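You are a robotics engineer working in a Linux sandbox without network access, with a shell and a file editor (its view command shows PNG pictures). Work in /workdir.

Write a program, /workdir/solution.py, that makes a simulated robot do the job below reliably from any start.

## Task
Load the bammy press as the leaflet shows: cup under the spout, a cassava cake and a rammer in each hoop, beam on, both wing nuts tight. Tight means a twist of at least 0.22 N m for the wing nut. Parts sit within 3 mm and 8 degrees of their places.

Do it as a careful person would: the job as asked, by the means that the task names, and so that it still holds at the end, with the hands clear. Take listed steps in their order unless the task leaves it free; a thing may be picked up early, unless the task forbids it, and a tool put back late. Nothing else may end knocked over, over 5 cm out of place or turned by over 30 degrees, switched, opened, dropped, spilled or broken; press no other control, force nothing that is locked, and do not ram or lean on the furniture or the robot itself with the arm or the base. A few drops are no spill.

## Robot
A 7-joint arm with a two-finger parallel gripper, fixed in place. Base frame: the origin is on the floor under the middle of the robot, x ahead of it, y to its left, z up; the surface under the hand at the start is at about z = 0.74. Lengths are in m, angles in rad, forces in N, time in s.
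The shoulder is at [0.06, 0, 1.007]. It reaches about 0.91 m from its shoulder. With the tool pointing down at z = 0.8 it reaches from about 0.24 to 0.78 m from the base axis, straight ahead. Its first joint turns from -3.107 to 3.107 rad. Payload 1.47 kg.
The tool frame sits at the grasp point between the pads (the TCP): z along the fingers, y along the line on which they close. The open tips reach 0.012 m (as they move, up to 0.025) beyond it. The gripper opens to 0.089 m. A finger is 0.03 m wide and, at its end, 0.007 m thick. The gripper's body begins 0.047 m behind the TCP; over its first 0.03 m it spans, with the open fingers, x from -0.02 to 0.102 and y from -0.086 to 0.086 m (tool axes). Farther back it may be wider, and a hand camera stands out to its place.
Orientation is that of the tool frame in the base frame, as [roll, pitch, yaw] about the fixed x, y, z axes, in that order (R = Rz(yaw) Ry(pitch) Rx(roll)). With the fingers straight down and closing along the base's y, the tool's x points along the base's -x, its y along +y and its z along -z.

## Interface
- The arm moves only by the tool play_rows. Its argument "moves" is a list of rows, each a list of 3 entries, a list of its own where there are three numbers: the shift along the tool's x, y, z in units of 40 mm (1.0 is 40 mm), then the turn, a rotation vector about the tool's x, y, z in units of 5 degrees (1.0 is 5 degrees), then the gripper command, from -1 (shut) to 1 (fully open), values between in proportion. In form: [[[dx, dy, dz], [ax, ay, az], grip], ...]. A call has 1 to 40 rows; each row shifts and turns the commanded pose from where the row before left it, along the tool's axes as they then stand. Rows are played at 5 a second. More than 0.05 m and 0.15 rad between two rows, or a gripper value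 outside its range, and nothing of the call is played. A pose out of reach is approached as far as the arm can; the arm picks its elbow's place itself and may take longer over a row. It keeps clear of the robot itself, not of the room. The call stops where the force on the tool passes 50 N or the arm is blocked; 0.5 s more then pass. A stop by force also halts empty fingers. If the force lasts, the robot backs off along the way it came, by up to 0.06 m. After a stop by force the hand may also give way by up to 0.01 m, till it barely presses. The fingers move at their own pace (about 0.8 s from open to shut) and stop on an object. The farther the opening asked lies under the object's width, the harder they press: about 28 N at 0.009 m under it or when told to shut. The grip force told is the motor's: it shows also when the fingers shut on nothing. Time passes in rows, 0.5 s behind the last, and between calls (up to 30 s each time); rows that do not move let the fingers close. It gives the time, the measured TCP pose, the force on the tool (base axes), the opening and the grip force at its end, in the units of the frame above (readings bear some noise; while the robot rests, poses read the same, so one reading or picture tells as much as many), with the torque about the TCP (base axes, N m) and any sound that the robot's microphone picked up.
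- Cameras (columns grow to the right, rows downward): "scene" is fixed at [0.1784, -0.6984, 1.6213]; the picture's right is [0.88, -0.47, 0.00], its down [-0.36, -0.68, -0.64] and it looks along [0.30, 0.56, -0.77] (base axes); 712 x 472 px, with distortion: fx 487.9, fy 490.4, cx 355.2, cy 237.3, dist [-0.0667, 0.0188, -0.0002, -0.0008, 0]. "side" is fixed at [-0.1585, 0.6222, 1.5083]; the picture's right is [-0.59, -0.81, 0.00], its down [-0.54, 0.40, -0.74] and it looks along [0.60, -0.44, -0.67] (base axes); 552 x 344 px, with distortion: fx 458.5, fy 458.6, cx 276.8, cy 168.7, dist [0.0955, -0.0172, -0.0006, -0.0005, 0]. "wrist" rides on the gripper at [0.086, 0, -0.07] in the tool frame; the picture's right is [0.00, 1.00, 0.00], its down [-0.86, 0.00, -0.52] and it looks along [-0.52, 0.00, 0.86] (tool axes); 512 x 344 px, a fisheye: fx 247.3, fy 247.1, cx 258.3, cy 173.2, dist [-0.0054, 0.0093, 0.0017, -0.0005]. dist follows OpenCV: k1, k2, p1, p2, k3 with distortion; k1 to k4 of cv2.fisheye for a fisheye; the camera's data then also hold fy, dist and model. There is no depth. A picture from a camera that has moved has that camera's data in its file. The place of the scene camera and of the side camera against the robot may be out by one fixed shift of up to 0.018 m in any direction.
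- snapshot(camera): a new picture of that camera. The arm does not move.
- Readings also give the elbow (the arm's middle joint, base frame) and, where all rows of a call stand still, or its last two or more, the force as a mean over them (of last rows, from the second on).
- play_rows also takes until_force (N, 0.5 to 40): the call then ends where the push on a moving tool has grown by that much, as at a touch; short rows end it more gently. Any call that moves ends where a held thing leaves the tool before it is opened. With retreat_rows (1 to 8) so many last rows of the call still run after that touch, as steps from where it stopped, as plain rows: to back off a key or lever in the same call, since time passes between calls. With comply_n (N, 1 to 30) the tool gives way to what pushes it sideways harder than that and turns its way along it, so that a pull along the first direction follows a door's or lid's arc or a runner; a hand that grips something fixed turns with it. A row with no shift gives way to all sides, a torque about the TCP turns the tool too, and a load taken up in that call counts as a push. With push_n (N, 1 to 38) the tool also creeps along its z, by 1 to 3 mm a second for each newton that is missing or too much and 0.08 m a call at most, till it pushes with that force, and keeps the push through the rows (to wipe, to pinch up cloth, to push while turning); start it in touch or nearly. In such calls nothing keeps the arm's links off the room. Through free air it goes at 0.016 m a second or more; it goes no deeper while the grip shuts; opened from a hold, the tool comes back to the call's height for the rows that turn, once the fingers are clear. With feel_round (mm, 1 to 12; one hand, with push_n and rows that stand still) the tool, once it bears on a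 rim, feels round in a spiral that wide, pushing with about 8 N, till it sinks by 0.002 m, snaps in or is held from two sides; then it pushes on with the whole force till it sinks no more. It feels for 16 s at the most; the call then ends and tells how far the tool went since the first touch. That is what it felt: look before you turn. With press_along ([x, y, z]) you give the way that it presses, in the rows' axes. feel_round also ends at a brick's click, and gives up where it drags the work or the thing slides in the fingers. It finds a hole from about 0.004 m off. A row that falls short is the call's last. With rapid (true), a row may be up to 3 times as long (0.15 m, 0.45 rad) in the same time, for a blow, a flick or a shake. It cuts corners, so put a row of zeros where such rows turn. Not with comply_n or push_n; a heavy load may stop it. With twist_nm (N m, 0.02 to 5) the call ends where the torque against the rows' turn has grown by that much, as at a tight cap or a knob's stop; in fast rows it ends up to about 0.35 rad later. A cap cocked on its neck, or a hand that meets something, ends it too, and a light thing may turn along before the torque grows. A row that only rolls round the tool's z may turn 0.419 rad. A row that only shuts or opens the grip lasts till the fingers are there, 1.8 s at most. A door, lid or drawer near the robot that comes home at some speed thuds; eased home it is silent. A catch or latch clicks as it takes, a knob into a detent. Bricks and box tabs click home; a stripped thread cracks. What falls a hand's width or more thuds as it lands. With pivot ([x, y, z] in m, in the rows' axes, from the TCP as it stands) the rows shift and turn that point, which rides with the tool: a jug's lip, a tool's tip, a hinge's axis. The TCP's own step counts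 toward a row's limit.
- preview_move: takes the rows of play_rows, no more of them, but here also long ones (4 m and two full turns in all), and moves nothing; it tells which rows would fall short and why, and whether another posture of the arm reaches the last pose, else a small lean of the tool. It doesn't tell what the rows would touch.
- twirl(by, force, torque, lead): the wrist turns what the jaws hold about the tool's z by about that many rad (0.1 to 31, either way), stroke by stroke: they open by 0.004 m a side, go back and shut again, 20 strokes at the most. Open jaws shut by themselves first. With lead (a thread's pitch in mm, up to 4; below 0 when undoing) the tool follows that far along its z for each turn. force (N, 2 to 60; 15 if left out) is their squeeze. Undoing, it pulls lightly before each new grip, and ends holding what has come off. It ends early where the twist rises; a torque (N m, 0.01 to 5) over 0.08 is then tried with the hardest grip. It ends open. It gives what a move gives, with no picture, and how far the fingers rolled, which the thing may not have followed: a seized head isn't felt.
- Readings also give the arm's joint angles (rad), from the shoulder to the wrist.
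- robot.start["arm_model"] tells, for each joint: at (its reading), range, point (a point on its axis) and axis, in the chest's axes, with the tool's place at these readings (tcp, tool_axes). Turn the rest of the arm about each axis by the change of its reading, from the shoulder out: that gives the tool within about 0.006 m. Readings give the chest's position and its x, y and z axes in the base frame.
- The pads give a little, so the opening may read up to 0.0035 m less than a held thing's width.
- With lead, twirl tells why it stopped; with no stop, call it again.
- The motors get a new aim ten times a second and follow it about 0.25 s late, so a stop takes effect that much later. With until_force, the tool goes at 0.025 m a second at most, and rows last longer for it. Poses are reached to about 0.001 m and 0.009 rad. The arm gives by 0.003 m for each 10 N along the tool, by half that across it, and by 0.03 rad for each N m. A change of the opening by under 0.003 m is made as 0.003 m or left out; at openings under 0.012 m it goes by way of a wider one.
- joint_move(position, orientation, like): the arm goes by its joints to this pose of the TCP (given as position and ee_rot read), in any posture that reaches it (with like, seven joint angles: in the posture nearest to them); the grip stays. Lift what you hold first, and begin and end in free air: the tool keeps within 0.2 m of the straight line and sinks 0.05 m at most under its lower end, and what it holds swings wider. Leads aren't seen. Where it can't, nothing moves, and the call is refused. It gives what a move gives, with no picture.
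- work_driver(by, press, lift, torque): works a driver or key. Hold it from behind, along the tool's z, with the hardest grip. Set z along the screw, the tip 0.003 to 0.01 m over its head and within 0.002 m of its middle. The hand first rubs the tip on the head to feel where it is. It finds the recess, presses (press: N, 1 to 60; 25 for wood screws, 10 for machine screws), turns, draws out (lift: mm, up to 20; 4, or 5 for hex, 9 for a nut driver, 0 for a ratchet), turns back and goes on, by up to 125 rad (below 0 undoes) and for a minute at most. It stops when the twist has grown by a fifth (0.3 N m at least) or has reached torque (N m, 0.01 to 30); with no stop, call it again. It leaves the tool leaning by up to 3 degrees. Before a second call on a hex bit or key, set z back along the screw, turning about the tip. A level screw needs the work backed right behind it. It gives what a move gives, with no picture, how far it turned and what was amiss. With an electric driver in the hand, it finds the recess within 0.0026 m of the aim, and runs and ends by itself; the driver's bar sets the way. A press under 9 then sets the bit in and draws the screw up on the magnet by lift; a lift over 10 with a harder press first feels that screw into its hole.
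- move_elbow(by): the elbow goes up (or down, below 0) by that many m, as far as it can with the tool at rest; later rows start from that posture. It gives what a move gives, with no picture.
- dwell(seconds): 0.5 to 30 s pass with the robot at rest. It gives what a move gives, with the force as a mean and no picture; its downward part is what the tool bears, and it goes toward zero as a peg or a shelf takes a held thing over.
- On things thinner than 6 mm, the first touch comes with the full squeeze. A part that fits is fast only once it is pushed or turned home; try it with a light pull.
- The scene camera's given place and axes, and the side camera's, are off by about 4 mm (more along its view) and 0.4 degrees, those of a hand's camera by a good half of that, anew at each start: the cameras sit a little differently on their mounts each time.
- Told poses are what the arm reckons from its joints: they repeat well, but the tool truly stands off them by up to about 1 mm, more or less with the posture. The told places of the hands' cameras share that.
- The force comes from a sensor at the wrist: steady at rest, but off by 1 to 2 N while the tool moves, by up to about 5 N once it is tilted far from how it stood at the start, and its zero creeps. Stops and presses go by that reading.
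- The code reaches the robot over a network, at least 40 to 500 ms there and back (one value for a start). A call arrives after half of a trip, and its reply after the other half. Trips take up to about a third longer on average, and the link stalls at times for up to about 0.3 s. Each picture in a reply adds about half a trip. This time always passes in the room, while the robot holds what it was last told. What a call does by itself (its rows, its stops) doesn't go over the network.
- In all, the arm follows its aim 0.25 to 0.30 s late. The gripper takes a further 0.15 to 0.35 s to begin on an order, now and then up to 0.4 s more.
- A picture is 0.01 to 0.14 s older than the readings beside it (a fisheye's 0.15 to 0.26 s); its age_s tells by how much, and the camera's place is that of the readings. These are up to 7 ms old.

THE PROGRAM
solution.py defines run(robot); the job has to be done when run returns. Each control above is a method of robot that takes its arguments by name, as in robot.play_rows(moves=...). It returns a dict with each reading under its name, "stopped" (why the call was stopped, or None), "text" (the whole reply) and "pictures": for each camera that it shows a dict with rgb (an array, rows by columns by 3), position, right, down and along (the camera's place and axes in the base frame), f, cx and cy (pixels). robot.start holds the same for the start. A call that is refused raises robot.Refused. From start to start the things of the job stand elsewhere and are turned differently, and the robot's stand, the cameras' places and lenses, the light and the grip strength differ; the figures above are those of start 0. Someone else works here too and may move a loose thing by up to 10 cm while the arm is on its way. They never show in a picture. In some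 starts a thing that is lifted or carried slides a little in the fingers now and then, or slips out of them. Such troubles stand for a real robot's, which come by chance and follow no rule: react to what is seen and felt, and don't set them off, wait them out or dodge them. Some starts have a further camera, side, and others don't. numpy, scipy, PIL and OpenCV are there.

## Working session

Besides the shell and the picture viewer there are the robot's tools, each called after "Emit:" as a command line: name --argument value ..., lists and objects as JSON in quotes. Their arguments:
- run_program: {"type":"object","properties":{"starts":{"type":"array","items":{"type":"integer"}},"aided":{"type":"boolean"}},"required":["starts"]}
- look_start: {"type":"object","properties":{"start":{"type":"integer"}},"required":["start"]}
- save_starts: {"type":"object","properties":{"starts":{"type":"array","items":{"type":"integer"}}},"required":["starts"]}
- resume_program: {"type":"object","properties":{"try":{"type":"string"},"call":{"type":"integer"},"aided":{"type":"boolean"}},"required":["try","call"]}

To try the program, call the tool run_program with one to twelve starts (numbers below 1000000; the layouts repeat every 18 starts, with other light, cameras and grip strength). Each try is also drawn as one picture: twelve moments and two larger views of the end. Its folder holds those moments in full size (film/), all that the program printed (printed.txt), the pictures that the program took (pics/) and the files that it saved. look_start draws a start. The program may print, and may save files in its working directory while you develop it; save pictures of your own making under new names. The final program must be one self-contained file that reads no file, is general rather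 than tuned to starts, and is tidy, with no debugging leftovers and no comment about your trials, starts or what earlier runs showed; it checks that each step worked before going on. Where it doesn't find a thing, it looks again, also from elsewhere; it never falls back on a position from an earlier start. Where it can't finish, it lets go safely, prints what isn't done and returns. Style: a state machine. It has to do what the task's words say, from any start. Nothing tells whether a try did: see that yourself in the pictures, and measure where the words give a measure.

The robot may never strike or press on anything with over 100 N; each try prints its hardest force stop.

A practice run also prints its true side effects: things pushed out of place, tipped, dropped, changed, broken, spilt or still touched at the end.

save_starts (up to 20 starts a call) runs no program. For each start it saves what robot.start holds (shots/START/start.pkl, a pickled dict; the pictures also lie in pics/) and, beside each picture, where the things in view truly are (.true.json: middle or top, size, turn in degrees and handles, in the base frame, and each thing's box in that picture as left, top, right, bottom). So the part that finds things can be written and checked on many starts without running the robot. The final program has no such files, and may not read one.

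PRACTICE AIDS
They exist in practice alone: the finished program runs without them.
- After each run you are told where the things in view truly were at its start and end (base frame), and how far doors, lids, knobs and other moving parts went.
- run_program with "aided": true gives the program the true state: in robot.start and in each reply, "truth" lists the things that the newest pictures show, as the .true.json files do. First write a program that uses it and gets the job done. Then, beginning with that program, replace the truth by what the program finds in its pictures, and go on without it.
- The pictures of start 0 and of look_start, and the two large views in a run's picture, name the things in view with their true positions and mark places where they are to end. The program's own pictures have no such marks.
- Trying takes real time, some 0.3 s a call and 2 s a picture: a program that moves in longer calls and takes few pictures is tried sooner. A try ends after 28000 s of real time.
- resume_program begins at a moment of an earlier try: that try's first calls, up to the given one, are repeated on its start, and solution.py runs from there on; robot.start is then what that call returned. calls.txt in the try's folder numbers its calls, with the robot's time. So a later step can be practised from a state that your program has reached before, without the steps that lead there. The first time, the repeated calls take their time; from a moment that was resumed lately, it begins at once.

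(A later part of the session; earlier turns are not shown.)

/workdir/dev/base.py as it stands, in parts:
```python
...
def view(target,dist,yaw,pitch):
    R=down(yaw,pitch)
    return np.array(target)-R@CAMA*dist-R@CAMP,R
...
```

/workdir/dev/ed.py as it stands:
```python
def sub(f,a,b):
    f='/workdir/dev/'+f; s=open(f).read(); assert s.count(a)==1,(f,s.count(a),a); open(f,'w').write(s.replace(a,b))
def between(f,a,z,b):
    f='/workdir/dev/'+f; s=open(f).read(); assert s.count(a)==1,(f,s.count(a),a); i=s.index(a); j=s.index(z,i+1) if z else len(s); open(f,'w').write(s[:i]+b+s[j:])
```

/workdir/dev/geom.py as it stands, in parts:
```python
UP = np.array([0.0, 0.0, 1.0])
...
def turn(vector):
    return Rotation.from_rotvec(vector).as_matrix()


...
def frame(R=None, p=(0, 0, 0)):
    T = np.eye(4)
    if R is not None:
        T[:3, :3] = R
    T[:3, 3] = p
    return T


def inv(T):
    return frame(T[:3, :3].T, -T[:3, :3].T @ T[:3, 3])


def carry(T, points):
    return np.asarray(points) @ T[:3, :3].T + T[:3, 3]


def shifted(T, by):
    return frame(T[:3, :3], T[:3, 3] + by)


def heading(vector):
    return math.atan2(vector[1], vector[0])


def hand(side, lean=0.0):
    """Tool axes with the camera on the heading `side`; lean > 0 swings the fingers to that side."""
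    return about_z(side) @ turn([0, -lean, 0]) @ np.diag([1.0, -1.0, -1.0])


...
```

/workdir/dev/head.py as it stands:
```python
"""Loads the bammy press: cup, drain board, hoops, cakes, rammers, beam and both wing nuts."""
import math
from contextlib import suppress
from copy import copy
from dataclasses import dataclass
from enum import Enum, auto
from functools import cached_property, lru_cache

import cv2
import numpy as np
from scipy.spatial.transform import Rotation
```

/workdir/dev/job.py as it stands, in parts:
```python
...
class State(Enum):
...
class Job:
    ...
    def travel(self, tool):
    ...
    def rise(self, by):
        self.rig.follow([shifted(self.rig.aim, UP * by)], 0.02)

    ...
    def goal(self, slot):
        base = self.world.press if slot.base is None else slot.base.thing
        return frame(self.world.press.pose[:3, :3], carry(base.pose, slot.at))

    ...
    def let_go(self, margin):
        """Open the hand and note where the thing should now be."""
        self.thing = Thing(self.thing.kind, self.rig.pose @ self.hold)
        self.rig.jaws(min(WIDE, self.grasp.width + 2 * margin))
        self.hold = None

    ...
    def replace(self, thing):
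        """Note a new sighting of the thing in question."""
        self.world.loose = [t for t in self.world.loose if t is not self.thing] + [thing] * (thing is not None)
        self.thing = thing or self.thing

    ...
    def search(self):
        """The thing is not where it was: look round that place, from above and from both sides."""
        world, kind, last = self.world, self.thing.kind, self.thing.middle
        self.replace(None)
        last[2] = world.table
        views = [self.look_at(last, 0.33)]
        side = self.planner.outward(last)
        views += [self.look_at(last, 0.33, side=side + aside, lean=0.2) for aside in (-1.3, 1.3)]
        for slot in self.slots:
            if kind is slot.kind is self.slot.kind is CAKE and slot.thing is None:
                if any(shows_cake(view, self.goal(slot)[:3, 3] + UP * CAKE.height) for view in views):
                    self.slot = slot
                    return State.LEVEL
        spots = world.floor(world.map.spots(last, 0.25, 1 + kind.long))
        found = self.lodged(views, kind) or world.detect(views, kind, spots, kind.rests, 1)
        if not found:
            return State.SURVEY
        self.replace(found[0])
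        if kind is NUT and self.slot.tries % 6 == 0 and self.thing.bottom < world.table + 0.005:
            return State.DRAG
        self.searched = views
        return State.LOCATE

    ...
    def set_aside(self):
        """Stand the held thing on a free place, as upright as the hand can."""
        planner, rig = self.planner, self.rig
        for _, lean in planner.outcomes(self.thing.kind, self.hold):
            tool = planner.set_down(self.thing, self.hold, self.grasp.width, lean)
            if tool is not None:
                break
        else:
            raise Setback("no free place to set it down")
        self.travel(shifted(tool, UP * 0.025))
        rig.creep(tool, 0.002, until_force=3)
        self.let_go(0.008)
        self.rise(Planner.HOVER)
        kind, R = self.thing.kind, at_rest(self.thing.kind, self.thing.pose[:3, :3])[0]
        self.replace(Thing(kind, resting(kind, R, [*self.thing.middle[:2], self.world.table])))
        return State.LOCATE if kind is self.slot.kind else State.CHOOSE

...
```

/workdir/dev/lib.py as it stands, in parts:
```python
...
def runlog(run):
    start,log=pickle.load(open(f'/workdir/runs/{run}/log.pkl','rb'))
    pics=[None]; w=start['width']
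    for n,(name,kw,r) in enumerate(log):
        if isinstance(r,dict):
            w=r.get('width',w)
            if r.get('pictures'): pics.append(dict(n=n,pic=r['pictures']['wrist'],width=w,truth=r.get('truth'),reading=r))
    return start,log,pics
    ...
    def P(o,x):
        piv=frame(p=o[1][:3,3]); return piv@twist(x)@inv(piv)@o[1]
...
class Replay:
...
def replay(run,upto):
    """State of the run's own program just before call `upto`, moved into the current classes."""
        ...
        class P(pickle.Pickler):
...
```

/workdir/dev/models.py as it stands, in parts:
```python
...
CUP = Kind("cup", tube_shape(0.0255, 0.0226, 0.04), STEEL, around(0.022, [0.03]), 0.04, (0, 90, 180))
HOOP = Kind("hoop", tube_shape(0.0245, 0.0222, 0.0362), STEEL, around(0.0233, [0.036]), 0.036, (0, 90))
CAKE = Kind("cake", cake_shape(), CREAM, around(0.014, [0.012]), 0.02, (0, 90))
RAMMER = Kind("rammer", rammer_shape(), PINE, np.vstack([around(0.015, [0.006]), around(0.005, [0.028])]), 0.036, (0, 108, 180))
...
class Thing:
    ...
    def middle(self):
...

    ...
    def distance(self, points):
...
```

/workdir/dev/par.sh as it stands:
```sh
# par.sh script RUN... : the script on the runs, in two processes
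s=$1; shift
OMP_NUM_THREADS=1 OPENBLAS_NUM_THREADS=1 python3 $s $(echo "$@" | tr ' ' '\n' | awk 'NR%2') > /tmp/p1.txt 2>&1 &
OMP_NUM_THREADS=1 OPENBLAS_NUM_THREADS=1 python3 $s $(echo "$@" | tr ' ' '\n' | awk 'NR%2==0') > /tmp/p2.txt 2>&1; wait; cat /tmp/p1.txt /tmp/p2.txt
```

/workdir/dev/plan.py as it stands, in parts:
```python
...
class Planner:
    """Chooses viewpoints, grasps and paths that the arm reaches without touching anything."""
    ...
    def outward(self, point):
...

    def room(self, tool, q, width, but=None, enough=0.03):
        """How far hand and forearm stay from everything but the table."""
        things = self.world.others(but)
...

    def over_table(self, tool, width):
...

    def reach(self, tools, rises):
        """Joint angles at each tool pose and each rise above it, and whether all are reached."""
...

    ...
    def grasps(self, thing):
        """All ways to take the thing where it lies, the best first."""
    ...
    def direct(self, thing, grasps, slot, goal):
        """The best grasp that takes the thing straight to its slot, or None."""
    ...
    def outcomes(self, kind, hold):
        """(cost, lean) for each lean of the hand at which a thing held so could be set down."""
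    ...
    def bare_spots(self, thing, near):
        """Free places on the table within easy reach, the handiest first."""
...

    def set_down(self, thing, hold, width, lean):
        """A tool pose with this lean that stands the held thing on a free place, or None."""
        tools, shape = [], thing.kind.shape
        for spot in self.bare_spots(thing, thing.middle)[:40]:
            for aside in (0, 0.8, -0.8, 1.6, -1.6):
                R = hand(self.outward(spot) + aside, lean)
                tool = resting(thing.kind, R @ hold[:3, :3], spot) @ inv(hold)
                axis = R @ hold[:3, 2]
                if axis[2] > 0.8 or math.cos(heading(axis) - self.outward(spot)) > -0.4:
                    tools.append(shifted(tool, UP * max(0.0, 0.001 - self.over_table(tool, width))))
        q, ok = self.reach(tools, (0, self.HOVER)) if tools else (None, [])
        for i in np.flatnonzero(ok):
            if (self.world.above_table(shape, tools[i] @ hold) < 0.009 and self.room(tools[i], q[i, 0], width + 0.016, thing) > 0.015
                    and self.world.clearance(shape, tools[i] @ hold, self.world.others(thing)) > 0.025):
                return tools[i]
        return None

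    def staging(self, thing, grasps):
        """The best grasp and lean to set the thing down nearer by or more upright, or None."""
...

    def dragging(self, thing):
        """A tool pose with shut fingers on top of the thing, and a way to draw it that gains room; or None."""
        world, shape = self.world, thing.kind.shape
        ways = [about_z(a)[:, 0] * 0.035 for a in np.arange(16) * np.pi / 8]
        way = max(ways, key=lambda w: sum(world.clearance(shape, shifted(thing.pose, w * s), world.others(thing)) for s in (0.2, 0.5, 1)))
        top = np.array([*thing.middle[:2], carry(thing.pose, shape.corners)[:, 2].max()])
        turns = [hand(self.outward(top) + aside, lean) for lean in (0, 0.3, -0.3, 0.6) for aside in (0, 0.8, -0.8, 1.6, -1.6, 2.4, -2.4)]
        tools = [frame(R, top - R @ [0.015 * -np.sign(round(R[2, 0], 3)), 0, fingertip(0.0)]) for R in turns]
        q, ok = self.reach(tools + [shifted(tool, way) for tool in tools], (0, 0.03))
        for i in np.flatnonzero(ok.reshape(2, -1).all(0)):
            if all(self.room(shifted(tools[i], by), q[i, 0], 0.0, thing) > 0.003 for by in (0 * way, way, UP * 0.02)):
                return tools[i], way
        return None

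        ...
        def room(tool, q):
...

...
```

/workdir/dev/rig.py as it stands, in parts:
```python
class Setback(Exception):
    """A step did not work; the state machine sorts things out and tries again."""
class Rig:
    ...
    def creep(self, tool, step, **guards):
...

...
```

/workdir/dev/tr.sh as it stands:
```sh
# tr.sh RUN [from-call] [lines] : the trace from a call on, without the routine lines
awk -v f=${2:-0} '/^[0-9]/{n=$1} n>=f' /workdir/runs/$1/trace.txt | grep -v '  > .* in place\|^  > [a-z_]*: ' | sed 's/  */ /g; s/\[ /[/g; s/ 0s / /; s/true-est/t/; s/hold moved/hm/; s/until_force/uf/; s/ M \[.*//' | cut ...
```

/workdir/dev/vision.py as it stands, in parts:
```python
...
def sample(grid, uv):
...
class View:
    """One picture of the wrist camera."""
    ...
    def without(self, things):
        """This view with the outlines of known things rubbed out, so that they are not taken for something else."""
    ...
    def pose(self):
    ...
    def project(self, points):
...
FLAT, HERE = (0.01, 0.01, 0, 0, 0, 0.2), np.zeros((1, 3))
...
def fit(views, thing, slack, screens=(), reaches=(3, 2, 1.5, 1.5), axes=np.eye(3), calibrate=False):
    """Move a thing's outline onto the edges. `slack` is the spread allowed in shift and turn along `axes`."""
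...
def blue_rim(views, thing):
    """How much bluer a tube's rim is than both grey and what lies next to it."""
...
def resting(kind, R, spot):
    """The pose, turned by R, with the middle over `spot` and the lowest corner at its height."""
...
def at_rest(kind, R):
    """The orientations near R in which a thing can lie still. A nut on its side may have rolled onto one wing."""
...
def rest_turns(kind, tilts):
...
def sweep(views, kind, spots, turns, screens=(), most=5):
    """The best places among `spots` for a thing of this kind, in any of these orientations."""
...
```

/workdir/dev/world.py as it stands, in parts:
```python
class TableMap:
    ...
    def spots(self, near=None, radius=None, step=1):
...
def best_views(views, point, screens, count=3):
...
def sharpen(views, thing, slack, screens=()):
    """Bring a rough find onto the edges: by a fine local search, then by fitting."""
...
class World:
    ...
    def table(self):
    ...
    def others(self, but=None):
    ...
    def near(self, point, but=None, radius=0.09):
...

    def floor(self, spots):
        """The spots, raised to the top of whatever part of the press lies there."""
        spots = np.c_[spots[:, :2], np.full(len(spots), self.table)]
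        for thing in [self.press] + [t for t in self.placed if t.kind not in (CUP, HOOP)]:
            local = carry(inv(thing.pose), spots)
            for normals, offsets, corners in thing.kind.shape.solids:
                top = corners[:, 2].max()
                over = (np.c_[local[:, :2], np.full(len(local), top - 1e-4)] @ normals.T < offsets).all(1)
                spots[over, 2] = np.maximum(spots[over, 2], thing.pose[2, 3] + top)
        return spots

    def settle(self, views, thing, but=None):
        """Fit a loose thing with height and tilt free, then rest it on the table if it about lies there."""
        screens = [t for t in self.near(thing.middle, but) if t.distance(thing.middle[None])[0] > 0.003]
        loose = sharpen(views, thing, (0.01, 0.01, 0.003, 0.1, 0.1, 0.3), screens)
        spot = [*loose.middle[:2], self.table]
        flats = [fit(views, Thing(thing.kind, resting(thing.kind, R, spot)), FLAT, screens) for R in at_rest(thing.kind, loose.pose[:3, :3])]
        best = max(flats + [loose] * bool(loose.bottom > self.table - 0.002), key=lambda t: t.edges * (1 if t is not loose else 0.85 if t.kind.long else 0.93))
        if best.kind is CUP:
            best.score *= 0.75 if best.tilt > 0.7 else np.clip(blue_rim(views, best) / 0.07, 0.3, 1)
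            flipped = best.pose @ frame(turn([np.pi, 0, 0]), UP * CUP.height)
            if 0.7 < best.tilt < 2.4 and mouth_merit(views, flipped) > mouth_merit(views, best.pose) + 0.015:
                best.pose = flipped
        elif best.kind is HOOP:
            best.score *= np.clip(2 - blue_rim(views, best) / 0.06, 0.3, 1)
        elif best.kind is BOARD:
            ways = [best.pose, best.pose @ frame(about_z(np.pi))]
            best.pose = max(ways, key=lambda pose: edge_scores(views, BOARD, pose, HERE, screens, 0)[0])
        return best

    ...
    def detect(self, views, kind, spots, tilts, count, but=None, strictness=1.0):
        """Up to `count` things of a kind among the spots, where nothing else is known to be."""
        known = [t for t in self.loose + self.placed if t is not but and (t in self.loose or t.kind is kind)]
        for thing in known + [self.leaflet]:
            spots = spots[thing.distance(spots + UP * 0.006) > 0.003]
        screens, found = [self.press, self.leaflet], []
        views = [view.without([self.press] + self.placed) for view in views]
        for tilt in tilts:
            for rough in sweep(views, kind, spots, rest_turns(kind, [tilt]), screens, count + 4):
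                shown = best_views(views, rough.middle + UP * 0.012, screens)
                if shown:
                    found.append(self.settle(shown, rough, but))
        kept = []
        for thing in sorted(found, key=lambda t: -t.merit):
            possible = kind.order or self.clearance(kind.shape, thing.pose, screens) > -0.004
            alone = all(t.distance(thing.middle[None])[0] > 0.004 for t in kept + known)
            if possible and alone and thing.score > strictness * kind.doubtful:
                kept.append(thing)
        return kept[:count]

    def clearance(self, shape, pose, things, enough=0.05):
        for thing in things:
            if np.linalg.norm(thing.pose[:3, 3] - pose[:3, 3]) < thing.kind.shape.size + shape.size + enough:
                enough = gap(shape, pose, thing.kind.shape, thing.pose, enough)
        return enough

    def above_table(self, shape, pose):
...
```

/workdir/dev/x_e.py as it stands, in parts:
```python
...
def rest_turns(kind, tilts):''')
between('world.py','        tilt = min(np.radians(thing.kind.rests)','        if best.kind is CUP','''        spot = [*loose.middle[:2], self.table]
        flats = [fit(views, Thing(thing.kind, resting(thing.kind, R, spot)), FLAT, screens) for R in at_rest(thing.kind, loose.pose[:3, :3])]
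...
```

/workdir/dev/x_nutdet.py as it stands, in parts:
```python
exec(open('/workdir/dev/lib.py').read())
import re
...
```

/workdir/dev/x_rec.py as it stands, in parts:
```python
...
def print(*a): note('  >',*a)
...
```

View /workdir/v/a.png

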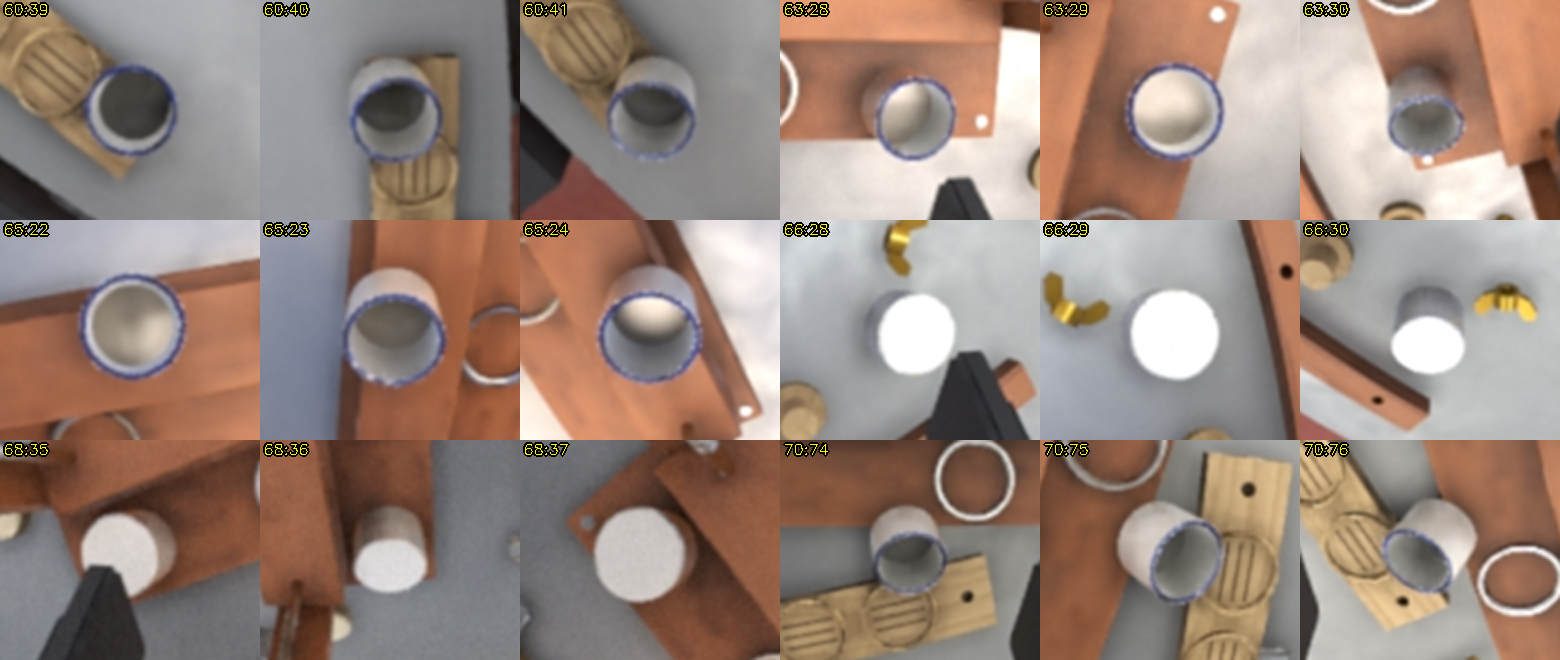

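```bash
cd /workdir/dev; cat > /tmp/a.py <<'E'
exec(open('/workdir/dev/lib.py').read())
for arg in sys.argv[1:]:
    r,p0=map(int,arg.split(':')); run=f'031_start{r}'; pics=runlog(run)[2]
    job,log,pics=replay(run,pics[p0+1]['n']); w=job.world; cam=job.rig.camera
    views=[View(pics[i]['pic'],pics[i]['width'],cam) for i in range(p0+1,p0+4)]
    T=[t for t in pics[p0+1]['truth'] if 'cup' in t['name']][0]; c=np.array(T['centre'])+job.rig.offset
    def d(t): return '%s t%.0f %.2f/%.2f'%(((t.middle-c)*1000).round(0),np.degrees(t.tilt),t.score,t.edges)
    R=turn([np.radians(T['tilt']) if T['tilt']>90 else 0,0,0]); th=Thing(CUP,frame(R,c-R@UP*0.02))
    f=fit(views,th,(0.003,0.003,0.003,0.1,0.1,0.1),[w.press]); print(r,'fit',d(f),'blue %.3f'%blue_rim(views,f),'settle',d(w.settle(views,th)), 'floor',w.floor(c[None])[0,2].round(3))
    V=[v.without([w.press]) for v in views]
    print('   without',d(w.settle(V,th)),'sweep',[d(t) for t in sweep(V,CUP,w.floor(w.map.spots(c,0.03)),rest_turns(CUP,[T['tilt']//90*90]),[w.press],2)],'in map',len(w.map.spots(c,0.01)))
    print('   cols',np.round([np.median(sample(v.colours,v.project(carry(f.pose,CUP.skin))),0)-cam.grey for v in views],2).tolist())
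E
sh par.sh /tmp/a.py 60:38 63:27 65:21 66:27 68:34 70:73 | cut -c1-220
```

```text
Traceback (most recent call last):
  File "/tmp/a.py", line 4, in <module>
    job,log,pics=replay(run,pics[p0+1]['n']); w=job.world; cam=job.rig.camera
                 ~~~~~~^^^^^^^^^^^^^^^^^^^^^
  File "<string>", line 97, in replay
  File "<string>", line 1261, in run
  File "<string>", line 1752, in recover
  File "<string>", line 1124, in wait
  File "<string>", line 83, in call
AssertionError: (70, 'play_rows', 'dwell')
Traceback (most recent call last):
  File "/tmp/a.py", line 4, in <module>
    job,log,pics=replay(run,pics[p0+1]['n']); w=job.world; cam=job.rig.camera
                 ~~~~~~^^^^^^^^^^^^^^^^^^^^^
  File "<string>", line 97, in replay
  File "<string>", line 1261, in run
  File "<string>", line 1752, in recover
  File "<string>", line 1124, in wait
  File "<string>", line 83, in call
AssertionError: (104, 'play_rows', 'dwell')
```

```bash
cd /workdir/dev; cat >> lib.py <<'E'
def stocked(run):
    tr=open(f'/workdir/runs/{run}/trace.txt').read()
    return replay(run,int([l for l in tr.split('\n') if 'take_stock->' in l][0].split()[0]))
E
sed -i 's/job,log,pics=replay(run,pics\[p0+1\]\[.n.\]); w=job.world;/job,log,pics=stocked(run); w=job.world; w.loose=[t for t in w.loose if t.kind is not CUP];/' /tmp/a.py; sh par.sh /tmp/a.py 60:38 63:27 65:21 66:27 68:34 70:73 | cut -c1-220
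```

```text
60 fit [ 1.  0. -1.] t0 0.67/0.71 blue 0.194 settle [ 1.  0. -1.] t0 0.66/0.70 floor 0.739
   without [ 1.  0. -1.] t0 0.66/0.70 sweep ['[ -1.   2. -15.] t0 0.52/0.00', '[  3. -14. -15.] t0 0.15/0.00'] in map 19
   cols [[0.009999999776482582, -0.029999999329447746, -0.25999999046325684], [0.009999999776482582, -0.05999999865889549, -0.20000000298023224], [0.019999999552965164, 0.009999999776482582, -0.28999999165534973]]
65 fit [0. 1. 0.] t0 0.71/0.77 blue 0.230 settle [0. 1. 0.] t0 0.71/0.77 floor 0.797
   without [0. 1. 0.] t0 0.55/0.59 sweep ['[ 0.  1. -1.] t0 0.52/0.00'] in map 19
   cols [[-0.019999999552965164, -0.05999999865889549, -0.10000000149011612], [0.0, -0.07999999821186066, -0.23999999463558197], [-0.019999999552965164, -0.10000000149011612, -0.3499999940395355]]
68 fit [-0.  1. -1.] t179 0.64/0.93 blue -0.041 settle [ 0.  1. -1.] t179 0.49/0.93 floor 0.751
   without [-0.  1. -1.] t179 0.44/0.85 sweep ['[ 1. -1. -0.] t180 0.49/0.00'] in map 20
   cols [[0.05000000074505806, 0.05000000074505806, 0.05000000074505806], [0.09000000357627869, 0.10999999940395355, -0.1599999964237213], [0.019999999552965164, 0.03999999910593033, 0.25999999046325684]]
63 fit [-1. -0. -1.] t0 0.66/0.69 blue 0.170 settle [-1. -0. -1.] t0 0.66/0.69 floor 0.75
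   without [-1. -0. -1.] t0 0.58/0.60 sweep ['[-1. -1. -1.] t0 0.58/0.00'] in map 20
   cols [[0.03999999910593033, -0.05999999865889549, -0.27000001072883606], [0.009999999776482582, -0.03999999910593033, -0.029999999329447746], [0.019999999552965164, 0.009999999776482582, -0.3799999952316284]]
66 fit [ 1. -1. -1.] t179 0.74/0.75 blue -0.014 settle [ 2. -1.  0.] t180 0.55/0.73 floor 0.74
   without [ 2. -1.  0.] t180 0.55/0.73 sweep ['[ 1. -2.  0.] t180 0.66/0.00', '[17. -2.  0.] t180 0.21/0.00'] in map 19
   cols [[0.019999999552965164, 0.029999999329447746, 0.25999999046325684], [0.019999999552965164, 0.03999999910593033, 0.4000000059604645], [0.019999999552965164, 0.019999999552965164, 0.029999999329447746]]
70 fit [1. 1. 0.] t14 0.50/0.51 blue 0.056 settle [0. 1. 1.] t17 0.36/0.55 floor 0.739
   without [0. 1. 1.] t17 0.34/0.51 sweep ['[ 2.  2. -9.] t0 0.36/0.00', '[-14.   2.  -9.] t0 0.20/0.00'] in map 16
   cols [[0.03999999910593033, 0.03999999910593033, -0.3199999928474426], [0.03999999910593033, 0.05000000074505806, -0.18000000715255737], [0.019999999552965164, 0.05000000074505806, -0.20999999344348907]]
```

```bash
cd /workdir/dev; cat shape.py; cd ..; sh dev/tr.sh 031_start66 100 30 | grep -v 'choose->\|survey->\|heard\|recover->\| hm ' | cut -c1-135 | head -14
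```

```text
class Shape:
    """A rigid thing: convex solids, and the outlines that a camera may see of them."""

    def __init__(self, pitch=0.004):
        self.pitch = pitch
        self.solids = []
        self.points, self.tangents, self.radii = np.zeros((0, 3)), np.zeros((0, 3)), np.zeros(0)

    @cached_property
    def corners(self):
        return np.vstack([corners for _, _, corners in self.solids])

    @cached_property
    def bounds(self):
        return self.corners.min(0), self.corners.max(0)

    @cached_property
    def size(self):
        return np.linalg.norm(self.corners, axis=1).max()

    def _outline(self, points, tangents, radius):
        self.points = np.vstack([self.points, points])
        self.tangents = np.vstack([self.tangents, tangents])
        self.radii = np.r_[self.radii, np.full(len(points), radius)]
        return self

    def line(self, a, b, radius=0.0, count=None):
        """An edge, or with a radius one flank of a rod."""
        a, b = np.array(a, float), np.array(b, float)
        length = np.linalg.norm(b - a)
        count = count or max(1, round(length / self.pitch))
        along = (np.arange(count) + 1.0)[:, None] / (count + 1)
        return self._outline(a + along * (b - a), np.tile((b - a) / length, (count, 1)), radius)

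    def circle(self, x, y, z, radius, thick=0.0, count=None):
        """A round edge; `thick` > 0 is the outer flank of a ring of wire, < 0 the inner one."""
        count = count or max(12, round(2 * np.pi * radius / self.pitch))
        a = np.arange(count) * 2 * np.pi / count
        out = np.c_[np.cos(a), np.sin(a), 0 * a]
        return self._outline([x, y, z] + radius * out, np.cross(UP, out), thick)

    def prism(self, polygon, z0, z1, T=np.eye(4), edges=True):
        polygon = np.array(polygon, float)
        low, high = (carry(T, np.c_[polygon, np.full(len(polygon), z)]) for z in (z0, z1))
        normals = np.vstack([np.cross(np.roll(low, -1, 0) - low, T[:3, 2]), T[:3, 2], -T[:3, 2]])
        normals /= np.linalg.norm(normals, axis=1, keepdims=True)
        corners = np.vstack([low, high])
        self.solids.append((normals, (normals @ corners.T).max(1), corners))
        for i in range(len(polygon) if edges else 0):
            self.line(low[i - 1], low[i]).line(high[i - 1], high[i]).line(low[i], high[i])
        return self

    def box(self, x0, x1, y0, y1, z0, z1, edges=True):
        (x0, x1), (y0, y1) = sorted((x0, x1)), sorted((y0, y1))
        return self.prism([(x0, y0), (x1, y0), (x1, y1), (x0, y1)], z0, z1, edges=edges)

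    def drum(self, x, y, radius, z0, z1, rims=True, flanks=True):
        a = np.arange(16) * np.pi / 8
        self.prism(np.c_[x + radius * np.cos(a), y + radius * np.sin(a)], z0, z1, edges=False)
        if rims:
            self.circle(x, y, z0, radius).circle(x, y, z1, radius)
        if flanks:
            self.line((x, y, z0), (x, y, z1), radius).line((x, y, z0), (x, y, z1), -radius)
        return self

    def contour(self, eye):
        """The outline points as they lie for an eye at this place (in the shape's frame)."""
        sight = eye - self.points
        sight -= (sight * self.tangents).sum(1, keepdims=True) * self.tangents
        distance = np.linalg.norm(sight, axis=1, keepdims=True) + 1e-9
        sight /= distance
        radius = self.radii[:, None]
        sine = np.minimum(np.abs(radius) / distance, 1)
        return self.points + radius * np.sqrt(1 - sine ** 2) * np.cross(self.tangents, sight) + np.abs(radius) * sine * sight

    def hides(self, eye, points, swell=-0.0003):
        """Which of the points have one of the solids between them and the eye."""
        hidden = np.zeros(len(points), bool)
        for normals, offsets, _ in self.solids:
            gap = offsets + swell - points @ normals.T
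            rate = (eye - points) @ normals.T
            at = gap / np.where(np.abs(rate) < 1e-12, 1e-12, rate)
            enter = np.maximum(np.where(rate < 0, at, 0).max(1), 0)
            leave = np.minimum(np.where(rate >= 0, at, 1).min(1), 1)
            hidden |= enter < leave
        return hidden

    def distance(self, points):
        """About how far each point is from the solids (below zero inside)."""
        return np.min([(points @ normals.T - offsets).max(-1) for normals, offsets, _ in self.solids], 0)
104 p30 search->LOCATE 20s cup [73. -579. 759.6] tilt 180 sc 0.55 | t [-1.8 1.2 0.1] tilt 180
116 p31 locate->APPROACH 1s cup [73. -579. 759.6] tilt 180 sc 0.61 | t [-1.7 1.1 0.1] tilt 180
120 p32 approach->TAKE 3s cup [72.2 -578.7 758.2] tilt 180 sc 0.58 | t [-1. 0.8 1.5] tilt 180 style (-28, 12) cost 2.3 direct False
123 p32 take->SET_ASIDE w 0.0508 f 27.8
128 p32 set_aside->LOCATE 1s 
132 p33 locate->APPROACH 1s cup [154.1 -585.8 765.1] tilt 90 sc 0.59 | t [-1.8 1. -0.4] tilt 90
136 p34 approach->TAKE 1s cup [154.7 -585.1 763.8] tilt 88 sc 0.61 | t [-2.5 0.2 0.9] tilt 90 style (0, 1) cost 0.4 direct False
139 p34 take->SET_ASIDE w 0.0504 f 27.8
144 p34 set_aside->LOCATE 
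148 p35 locate->APPROACH 1s cup [155.6 -584.3 765.1] tilt 90 sc 0.58 | t [-1.3 1.4 0.6] tilt 90
153 p36 approach->TAKE 1s cup [156.1 -583.3 763.9] tilt 88 sc 0.61 | t [-1.9 0.3 1.8] tilt 90 style (0, 1) cost 0.4 direct False
156 p36 take->SET_ASIDE w 0.0508 f 27.6
161 p36 set_aside->LOCATE 
165 p37 locate->APPROACH 1s cup [154.9 -591.3 765.1] tilt 90 sc 0.60 | t [-0.7 0.3 0.6] tilt 90
```

```bash
cd /workdir/dev; cat > /tmp/e.py <<'E'
from ed import *
sub('world.py',"possible = kind.order or self.clearance(kind.shape, thing.pose, screens) > -0.004","possible = kind.order or min(t.distance(carry(thing.pose, kind.shape.corners)).min() for t in screens) > -0.004")
sub('world.py','''        """The spots, raised to the top of whatever part of the press lies there."""''','''        """The spots, raised to the top of whatever could bear a thing there."""''')
sub('world.py',"for thing in [self.press] + [t for t in self.placed if t.kind not in (CUP, HOOP)]:","for thing in [self.press] + [t for t in self.placed if t.kind not in (CUP, HOOP)] + [t for t in self.loose if t.kind.long and t.tilt < 0.1]:")
E
PYTHONPATH=. python3 /tmp/e.py; cat > x_find.py <<'E'
exec(open('/workdir/dev/lib.py').read())
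for arg in sys.argv[1:]:
    r,p0=map(int,arg.split(':')); run=f'031_start{r}'
    job,log,pics=stocked(run); w=job.world; w.loose=[t for t in w.loose if t.kind is not CUP]; cam=job.rig.camera
    views=[View(pics[i]['pic'],pics[i]['width'],cam) for i in range(p0+1,p0+4)]
    T=[t for t in pics[p0+1]['truth'] if 'cup' in t['name']][0]; c=np.array(T['centre'])+job.rig.offset
    def d(t): return '%s t%.0f %.2f/%.2f'%(((t.middle-c)*1000).round(0),np.degrees(t.tilt),t.score,t.edges)
    t0=time.time(); F=w.detect(views,CUP,w.floor(w.map.spots(c,0.25)),CUP.rests,3,strictness=0.5); print(r,[d(t) for t in F],'%.0fs'%(time.time()-t0))
    if F:
        w.loose.append(F[0]); G=job.planner.grasps(F[0]); g=job.planner.direct(F[0],G,job.slots[0],job.goal(job.slots[0])); s=g or job.planner.staging(F[0],G)
        print('   ',len(G),g is not None,s and s.style)
    for kind in (HOOP,CAKE,RAMMER): print('    phantom',kind.name,[(np.round(carry(inv(w.press.pose),t.middle),3),round(t.score,2)) for t in w.detect(views,kind,w.floor(w.map.spots(c,0.25)),kind.rests,3,strictness=0.6)])
E
sh par.sh x_find.py 60:38 63:27 65:21 66:27 68:34 70:73 | cut -c1-220; cat > /tmp/b.py <<'E'
exec(open('/workdir/dev/lib.py').read())
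job,log,pics=stocked('031_start66'); w=job.world; w.loose=[t for t in w.loose if t.kind is not CUP]; cam=job.rig.camera; P=job.planner
v=View(pics[35]['pic'],pics[35]['width'],cam)
th=w.detect([v],CUP,w.floor(w.map.spots(np.array([0.155,-0.585,0]),0.02)),CUP.rests,1)[0]; w.loose.append(th)
print(th.middle,heading(th.pose[:3,2])-P.outward(th.middle))
for g in P.grasps(th): print(g.style,round(g.cost,1),[(round(c,1),round(np.degrees(l))) for c,l in P.outcomes(CUP,g.hold)[:3]],[P.set_down(th,g.hold,g.width,l) is not None for c,l in P.outcomes(CUP,g.hold)[:3]])
E
python3 /tmp/b.py
```

```text
60 ['[ 1.  0. -1.] t0 0.66/0.70'] 12s
    140 True (0, 0)
    phantom hoop []
    phantom cake []
    phantom rammer []
65 ['[0. 1. 0.] t0 0.55/0.59', '[-233.   92.  -38.] t89 0.19/0.27'] 13s
    154 True (0, 0)
    phantom hoop [(array([0.25 , 0.085, 0.019]), np.float64(0.29)), (array([ 0.192, -0.178,  0.025]), np.float64(0.31)), (array([-0.05 , -0.219,  0.039]), np.float64(0.29))]
    phantom cake []
    phantom rammer [(array([-0.06 , -0.195,  0.031]), np.float64(0.31)), (array([-0.112, -0.172,  0.031]), np.float64(0.28)), (array([-0.101, -0.197,  0.03 ]), np.float64(0.24))]
68 ['[ 0.  1. -1.] t179 0.45/0.85'] 14s
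    37 False (-20, 18)
    phantom hoop [(array([-0.035,  0.123,  0.025]), np.float64(0.2)), (array([-0.291,  0.067,  0.025]), np.float64(0.19))]
    phantom cake []
    phantom rammer [(array([-0.213, -0.219,  0.03 ]), np.float64(0.35)), (array([-0.142, -0.221,  0.03 ]), np.float64(0.28)), (array([-0.257, -0.236,  0.031]), np.float64(0.25))]
63 ['[ -3.  -1. -12.] t0 0.54/0.56', '[-241.   -7.   -7.] t90 0.36/0.48'] 14s
    40 True (0, 0)
    phantom hoop [(array([ 0.109, -0.316,  0.024]), np.float64(0.36)), (array([0.347, 0.003, 0.019]), np.float64(0.24)), (array([ 0.279, -0.127,  0.018]), np.float64(0.2))]
    phantom cake []
    phantom rammer [(array([ 0.286, -0.134,  0.016]), np.float64(0.31))]
66 ['[ 2. -1.  0.] t180 0.55/0.73', '[-42. 204.   6.] t90 0.25/0.34'] 12s
    197 False (-28, 12)
    phantom hoop [(array([ 0.195, -0.313,  0.025]), np.float64(0.24))]
    phantom cake []
    phantom rammer []
70 ['[-2.  1. -9.] t180 0.25/0.33', '[-202.  -57.   -3.] t90 0.21/0.42', '[222. -14.  -7.] t173 0.17/0.35'] 14s
    97 False (-28, 17)
    phantom hoop [(array([ 0.007, -0.32 ,  0.024]), np.float64(0.31)), (array([-0.035,  0.102,  0.018]), np.float64(0.27)), (array([-0.003, -0.144,  0.024]), np.float64(0.25))]
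    phantom cake []
    phantom rammer [(array([-0.034,  0.116,  0.018]), np.float64(0.65)), (array([-0.244, -0.199,  0.03 ]), np.float64(0.21))]
[ 0.1556 -0.5843  0.7651] 1.540166615420377
(0, 1) 0.4 [(np.float64(15.0), 0), (np.float64(15.7), 10), (np.float64(15.7), -10)] [True, True, True]
(-10, 1) 1.7 [(np.float64(15.2), -10), (np.float64(15.5), 0), (np.float64(15.9), -20)] [True, True, True]
(10, 1) 2.3 [(np.float64(15.2), 10), (np.float64(15.5), 0), (np.float64(15.9), 20)] [True, True, True]
(-20, 1) 2.5 [(np.float64(15.3), -20), (np.float64(15.7), -10), (np.float64(15.8), -28)] [True, True, True]
(10, 0) 2.6 [(np.float64(15.2), 10), (np.float64(15.5), 0), (np.float64(15.9), 20)] [True, True, True]
(20, 0) 2.7 [(np.float64(15.3), 20), (np.float64(15.7), 10), (np.float64(16.0), 30)] [True, True, True]
(-28, 1) 3.6 [(np.float64(15.5), -28), (np.float64(15.7), -20), (np.float64(31.1), 58)] [True, True, True]
(30, 0) 4.1 [(np.float64(15.5), 30), (np.float64(15.9), 20), (np.float64(16.2), 40)] [True, True, True]
(40, 0) 5.4 [(np.float64(15.7), 40), (np.float64(16.0), 30), (np.float64(16.4), 50)] [True, True, True]
(50, 0) 6.6 [(np.float64(15.9), 50), (np.float64(16.2), 40), (np.float64(16.3), 58)] [True, True, True]
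(58, 0) 7.4 [(np.float64(16.0), 58), (np.float64(16.2), 50), (np.float64(30.6), -28)] [True, True, True]
```

```bash
cd /workdir/dev; cat > /tmp/e.py <<'E'
from ed import *
between('world.py',"    def floor(self, spots):","        if best.kind is CUP:",'''    def floor(self, spots, but=None):
        """The spots, raised to the top of whatever could bear a thing there."""
        spots = np.c_[spots[:, :2], np.full(len(spots), self.table)]
        planks = [t for t in self.loose if t.kind.long and t.kind is not but and t.tilt < 0.1]
        for thing in [self.press] + planks + [t for t in self.placed if t.kind not in (CUP, HOOP)]:
            local = carry(inv(thing.pose), spots)
            for normals, offsets, corners in thing.kind.shape.solids:
                top = corners[:, 2].max()
                over = (np.c_[local[:, :2], np.full(len(local), top - 1e-4)] @ normals.T < offsets).all(1)
                spots[over, 2] = np.maximum(spots[over, 2], thing.pose[2, 3] + top)
        return spots

    def possible(self, thing):
        """Whether the thing would be sunk in neither the table nor one of the large things."""
        inner = 0.75 * carry(thing.pose, thing.kind.shape.corners) + 0.25 * thing.middle
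        large = [t for t in self.others() if t.kind.long and not thing.kind.order]
        return thing.bottom > self.table - 0.002 and all(t.distance(inner).min() > -0.003 for t in large)

    def settle(self, views, thing, but=None):
        """Fit a loose thing with height and tilt free, then rest it on what is under it if it about lies there."""
        kind, screens = thing.kind, [t for t in self.near(thing.middle, but) if t.distance(thing.middle[None])[0] > 0.003]
        loose = sharpen(views, thing, (0.01, 0.01, 0.003, 0.1, 0.1, 0.3), screens)
        heights = {self.table, self.floor(loose.middle[None], kind)[0, 2]}
        flats = [fit(views, Thing(kind, resting(kind, R, [*loose.middle[:2], z])), FLAT, screens)
                 for z in heights for R in at_rest(kind, loose.pose[:3, :3])]
        doubt = 0.85 if kind.long else 0.93
        best = max(flats + [loose], key=lambda t: t.edges * (doubt if t is loose else 1) * (1 if self.possible(t) else 0.7))
''')
between('world.py',"        screens, found = [self.press, self.leaflet], []","    def clearance(",'''        screens, found = [self.press, self.leaflet], []
        views = [view.without([self.press] + self.placed + [t for t in known if t.kind.long]) for view in views]
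        for tilt in tilts:
            for rough in sweep(views, kind, spots, rest_turns(kind, [tilt]), screens, count + 4):
                shown = best_views(views, rough.middle + UP * 0.012, screens)
                if shown:
                    found.append(self.settle(shown, rough, but))
        kept = []
        for thing in sorted(found, key=lambda t: -t.merit):
            alone = all(t.distance(thing.middle[None])[0] > 0.004 for t in kept + known)
            if alone and thing.score > strictness * kind.doubtful and self.possible(thing):
                kept.append(thing)
        return kept[:count]

''')
sub('job.py',"        if not found:\n            return State.SURVEY\n        self.replace(found[0])","        if not found or found[0].score < kind.doubtful + 0.1 and self.slot.tries % 4 == 3:\n            return State.SURVEY\n        self.replace(found[0])")
between('plan.py',"    def set_down(self","    def dragging(",'''    def places_to_set_down(self, thing, hold, width, lean):
        """Tool poses with this lean that stand the held thing on a free place, the handiest first."""
        tools, shape = [], thing.kind.shape
        for spot in self.bare_spots(thing, thing.middle)[:40]:
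            for aside in (0, 0.8, -0.8, 1.6, -1.6):
                R = hand(self.outward(spot) + aside, lean)
                tool = resting(thing.kind, R @ hold[:3, :3], spot) @ inv(hold)
                axis = R @ hold[:3, 2]
                if axis[2] > 0.8 or math.cos(heading(axis) - self.outward(spot)) > -0.4:
                    tools.append(shifted(tool, UP * max(0.0, 0.001 - self.over_table(tool, width))))
        q, ok = self.reach(tools, (0, self.HOVER)) if tools else (None, [])
        for i in np.flatnonzero(ok):
            if (self.world.above_table(shape, tools[i] @ hold) < 0.009 and self.room(tools[i], q[i, 0], width + 0.016, thing) > 0.015
                    and self.world.clearance(shape, tools[i] @ hold, self.world.others(thing)) > 0.025):
                yield tools[i]

    def landed(self, kind, pose):
        """The thing as it comes to rest when it is let go of just above the table."""
        return Thing(kind, resting(kind, at_rest(kind, pose[:3, :3])[0], [*Thing(kind, pose).middle[:2], self.world.table]))

    def rightable(self, thing):
        """Whether the thing stands upright, or one more grasp would bring it nearer to that."""
        costs = (cost for grasp in self.grasps(thing) for cost, _ in self.outcomes(thing.kind, grasp.hold))
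        return thing.tilt < 0.1 or min(costs, default=np.inf) < math.degrees(thing.tilt) / 6 - 2

    def set_down(self, thing, hold, width):
        """The tool pose that stands the held thing on a free place, as upright as the hand can; or None."""
        for _, lean in self.outcomes(thing.kind, hold):
            tools = list(islice(self.places_to_set_down(thing, hold, width, lean), 20))
            if tools:
                return next((tool for tool in tools if self.rightable(self.landed(thing.kind, tool @ hold))), tools[0])
        return None

    def staging(self, thing, grasps):
        """The best grasp to set the thing down nearer by or more upright, or None."""
        options = [(grasp.cost / 2 + cost, i, lean) for i, grasp in enumerate(grasps) for cost, lean in self.outcomes(thing.kind, grasp.hold)]
        for _, i, lean in sorted(options)[:30]:
            if next(self.places_to_set_down(thing, grasps[i].hold, grasps[i].width, lean), None) is not None:
                return grasps[i]
        return None

''')
sub('plan.py','''        costs = (cost for grasp in self.grasps(thing) for cost, _ in self.outcomes(thing.kind, grasp.hold))
        return thing.tilt < 0.1 or min(costs, default=np.inf) < math.degrees(thing.tilt) / 6 - 2''','''        now = math.degrees(thing.tilt) / 6
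        return now < 1 or any(cost < now - 2 for grasp in self.grasps(thing) for cost, _ in self.outcomes(thing.kind, grasp.hold))''')
between('job.py',"        planner, rig = self.planner, self.rig\n        for _, lean in planner.outcomes","        return State.LOCATE if kind is self.slot.kind",'''        kind, tool = self.thing.kind, self.planner.set_down(self.thing, self.hold, self.grasp.width)
        if tool is None:
            raise Setback("no free place to set it down")
        self.travel(shifted(tool, UP * 0.025))
        self.rig.creep(tool, 0.002, until_force=3)
        self.let_go(0.008)
        self.rise(Planner.HOVER)
        self.replace(self.planner.landed(kind, self.thing.pose))
''')
sub('head.py',"from functools import cached_property, lru_cache\n","from functools import cached_property, lru_cache\nfrom itertools import islice\n")
E
PYTHONPATH=. python3 /tmp/e.py; sh par.sh x_find.py 60:38 63:27 65:21 66:27 68:34 70:73 | cut -c1-220 | grep -v '\[\]$'; sed -i '$d' /tmp/b.py; cat >> /tmp/b.py <<'E'
g=P.staging(th,P.grasps(th)); w.loose.remove(th); t0=time.time(); tool=P.set_down(th,g.hold,g.width); L=P.landed(CUP,tool@g.hold); print(L.middle,heading(L.pose[:3,2])-P.outward(L.middle),P.rightable(L),time.time()-t0)
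E
python3 /tmp/b.py; cd ..; n=$(grep -a -A1 DROP runs/031_start62/trace.txt | grep -a '^[0-9]' | tail -1 | cut -d' ' -f1); sh dev/tr.sh 031_start62 $n 200 | grep -v 'choose->\|survey->\|heard\|recover->\| hm ' | cut -c1-125 | head -30
```

```text
60 ['[ 1.  0. -1.] t0 0.41/0.43'] 12s
    140 True (0, 0)
65 ['[ 0.  1. -1.] t0 0.55/0.58', '[-233.   92.  -38.] t90 0.20/0.27'] 14s
    155 True (0, 0)
    phantom hoop [(array([0.25 , 0.085, 0.019]), np.float64(0.29)), (array([-0.05 , -0.219,  0.038]), np.float64(0.3))]
68 ['[-0.  0. -0.] t180 0.45/0.86'] 14s
    36 False (-20, 18)
    phantom hoop [(array([-0.151,  0.096,  0.024]), np.float64(0.28)), (array([-0.035,  0.123,  0.025]), np.float64(0.2)), (array([-0.291,  0.067,  0.025]), np.float64(0.19))]
    phantom rammer [(array([-0.213, -0.219,  0.03 ]), np.float64(0.28))]
63 ['[-1. -0. -1.] t0 0.57/0.60', '[-241.   -7.   -7.] t90 0.36/0.48'] 15s
    72 True (0, 0)
    phantom hoop [(array([ 0.109, -0.316,  0.024]), np.float64(0.36)), (array([0.347, 0.003, 0.019]), np.float64(0.24)), (array([ 0.279, -0.127,  0.018]), np.float64(0.2))]
    phantom rammer [(array([ 0.286, -0.134,  0.016]), np.float64(0.31))]
66 ['[ 2. -1.  0.] t180 0.55/0.73', '[-42. 204.   6.] t90 0.25/0.34'] 14s
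    197 False (-28, 12)
    phantom hoop [(array([ 0.195, -0.313,  0.025]), np.float64(0.24))]
70 ['[-202.  -57.   -3.] t90 0.21/0.42', '[-0. -2. -3.] t90 0.17/0.22', '[222. -14.  -7.] t173 0.17/0.35'] 14s
    6 False (-20, 1)
    phantom hoop [(array([-0.035,  0.102,  0.018]), np.float64(0.27)), (array([-0.053, -0.115,  0.018]), np.float64(0.2))]
    phantom rammer [(array([-0.034,  0.116,  0.018]), np.float64(0.65))]
[ 0.1556 -0.5843  0.7651] 1.540166615420377
[ 0.18   -0.64    0.7651] 1.541592653589793 True 0.44835948944091797
307 p64 set_aside !! test drop
313 p67 search->DRAG 2s wing nut [682.8 -33.5 748.4] tilt 90 sc 0.55 | t [-0.4 0.4 0. ] tilt 90
 stop {'uf': 2.5} short by 12.0 F [0.3, -0.1, 0.9]
325 p67 drag->LOCATE 
330 p68 locate->APPROACH 1s wing nut [712. -32.7 748.4] tilt 90 sc 0.63 | t [0.4 -0.4 -0. ] tilt 90
334 p69 approach->TAKE 1s wing nut [712.2 -33.7 748.4] tilt 90 sc 0.63 | t [0.1 0.6 0. ] tilt 90 style (-10, 0) cost 0.9 dire
337 p69 take->SET_ASIDE w 0.03 f 27.8
342 p69 set_aside->LOCATE 1s 
346 p70 locate->APPROACH wing nut [601.3 13.8 750.6] tilt 0 sc 0.71 | t [0.1 0.1 -0.2] tilt 0
350 p71 approach->TAKE 1s wing nut [601.2 13.8 750.6] tilt 0 sc 0.73 | t [0.2 0.1 -0.2] tilt 0 style (0, 0) cost 0.3 direct T
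353 p72 take->BRING w 0.0459 f 27.8
 stop {'uf': 3} short by 4.7 F [-0.1, -0.5, -0.3]
362 p74 insert->START_THREAD 1s 
369 p74 start_thread->SET_ASIDE 
 stop {'uf': 3} short by 1.3 F [0.3, -0.3, 0.1]
372 p74 set_aside->LOCATE 1s 
376 p75 locate->APPROACH 1s wing nut [613.1 7.4 750.6] tilt 0 sc 0.69 | t [-0.6 0.7 -0.3] tilt 0
380 p76 approach->TAKE 1s wing nut [612.9 7.2 750.6] tilt 0 sc 0.67 | t [-0.5 0.9 -0.3] tilt 0 style (0, 0) cost 0.0 direct T
383 p77 take->BRING w 0.0459 f 28.1
 stop {'uf': 3} short by 3.4 F [0.2, -0.3, 0.4]
392 p78 insert->START_THREAD 
396 p78 start_thread->BRING 
 stop {'uf': 3} short by 2.5 F [0.3, -0.1, 0.7]
401 p79 insert->START_THREAD 
405 p79 start_thread->SET_ASIDE 
408 p79 set_aside->LOCATE 1s 
412 p80 locate->APPROACH 1s wing nut [613.2 6.8 750.6] tilt 0 sc 0.72 | t [0.3 0.2 -0.3] tilt 0
417 p81 approach->TAKE 1s wing nut [613.1 6.6 750.6] tilt 0 sc 0.67 | t [0.3 0.4 -0.4] tilt 0 style (0, 0) cost 0.0 direct Tr
420 p82 take->BRING w 0.0456 f 27.4
 stop {'uf': 3} short by 2.7 F [0.3, -0.3, -0.3]
```

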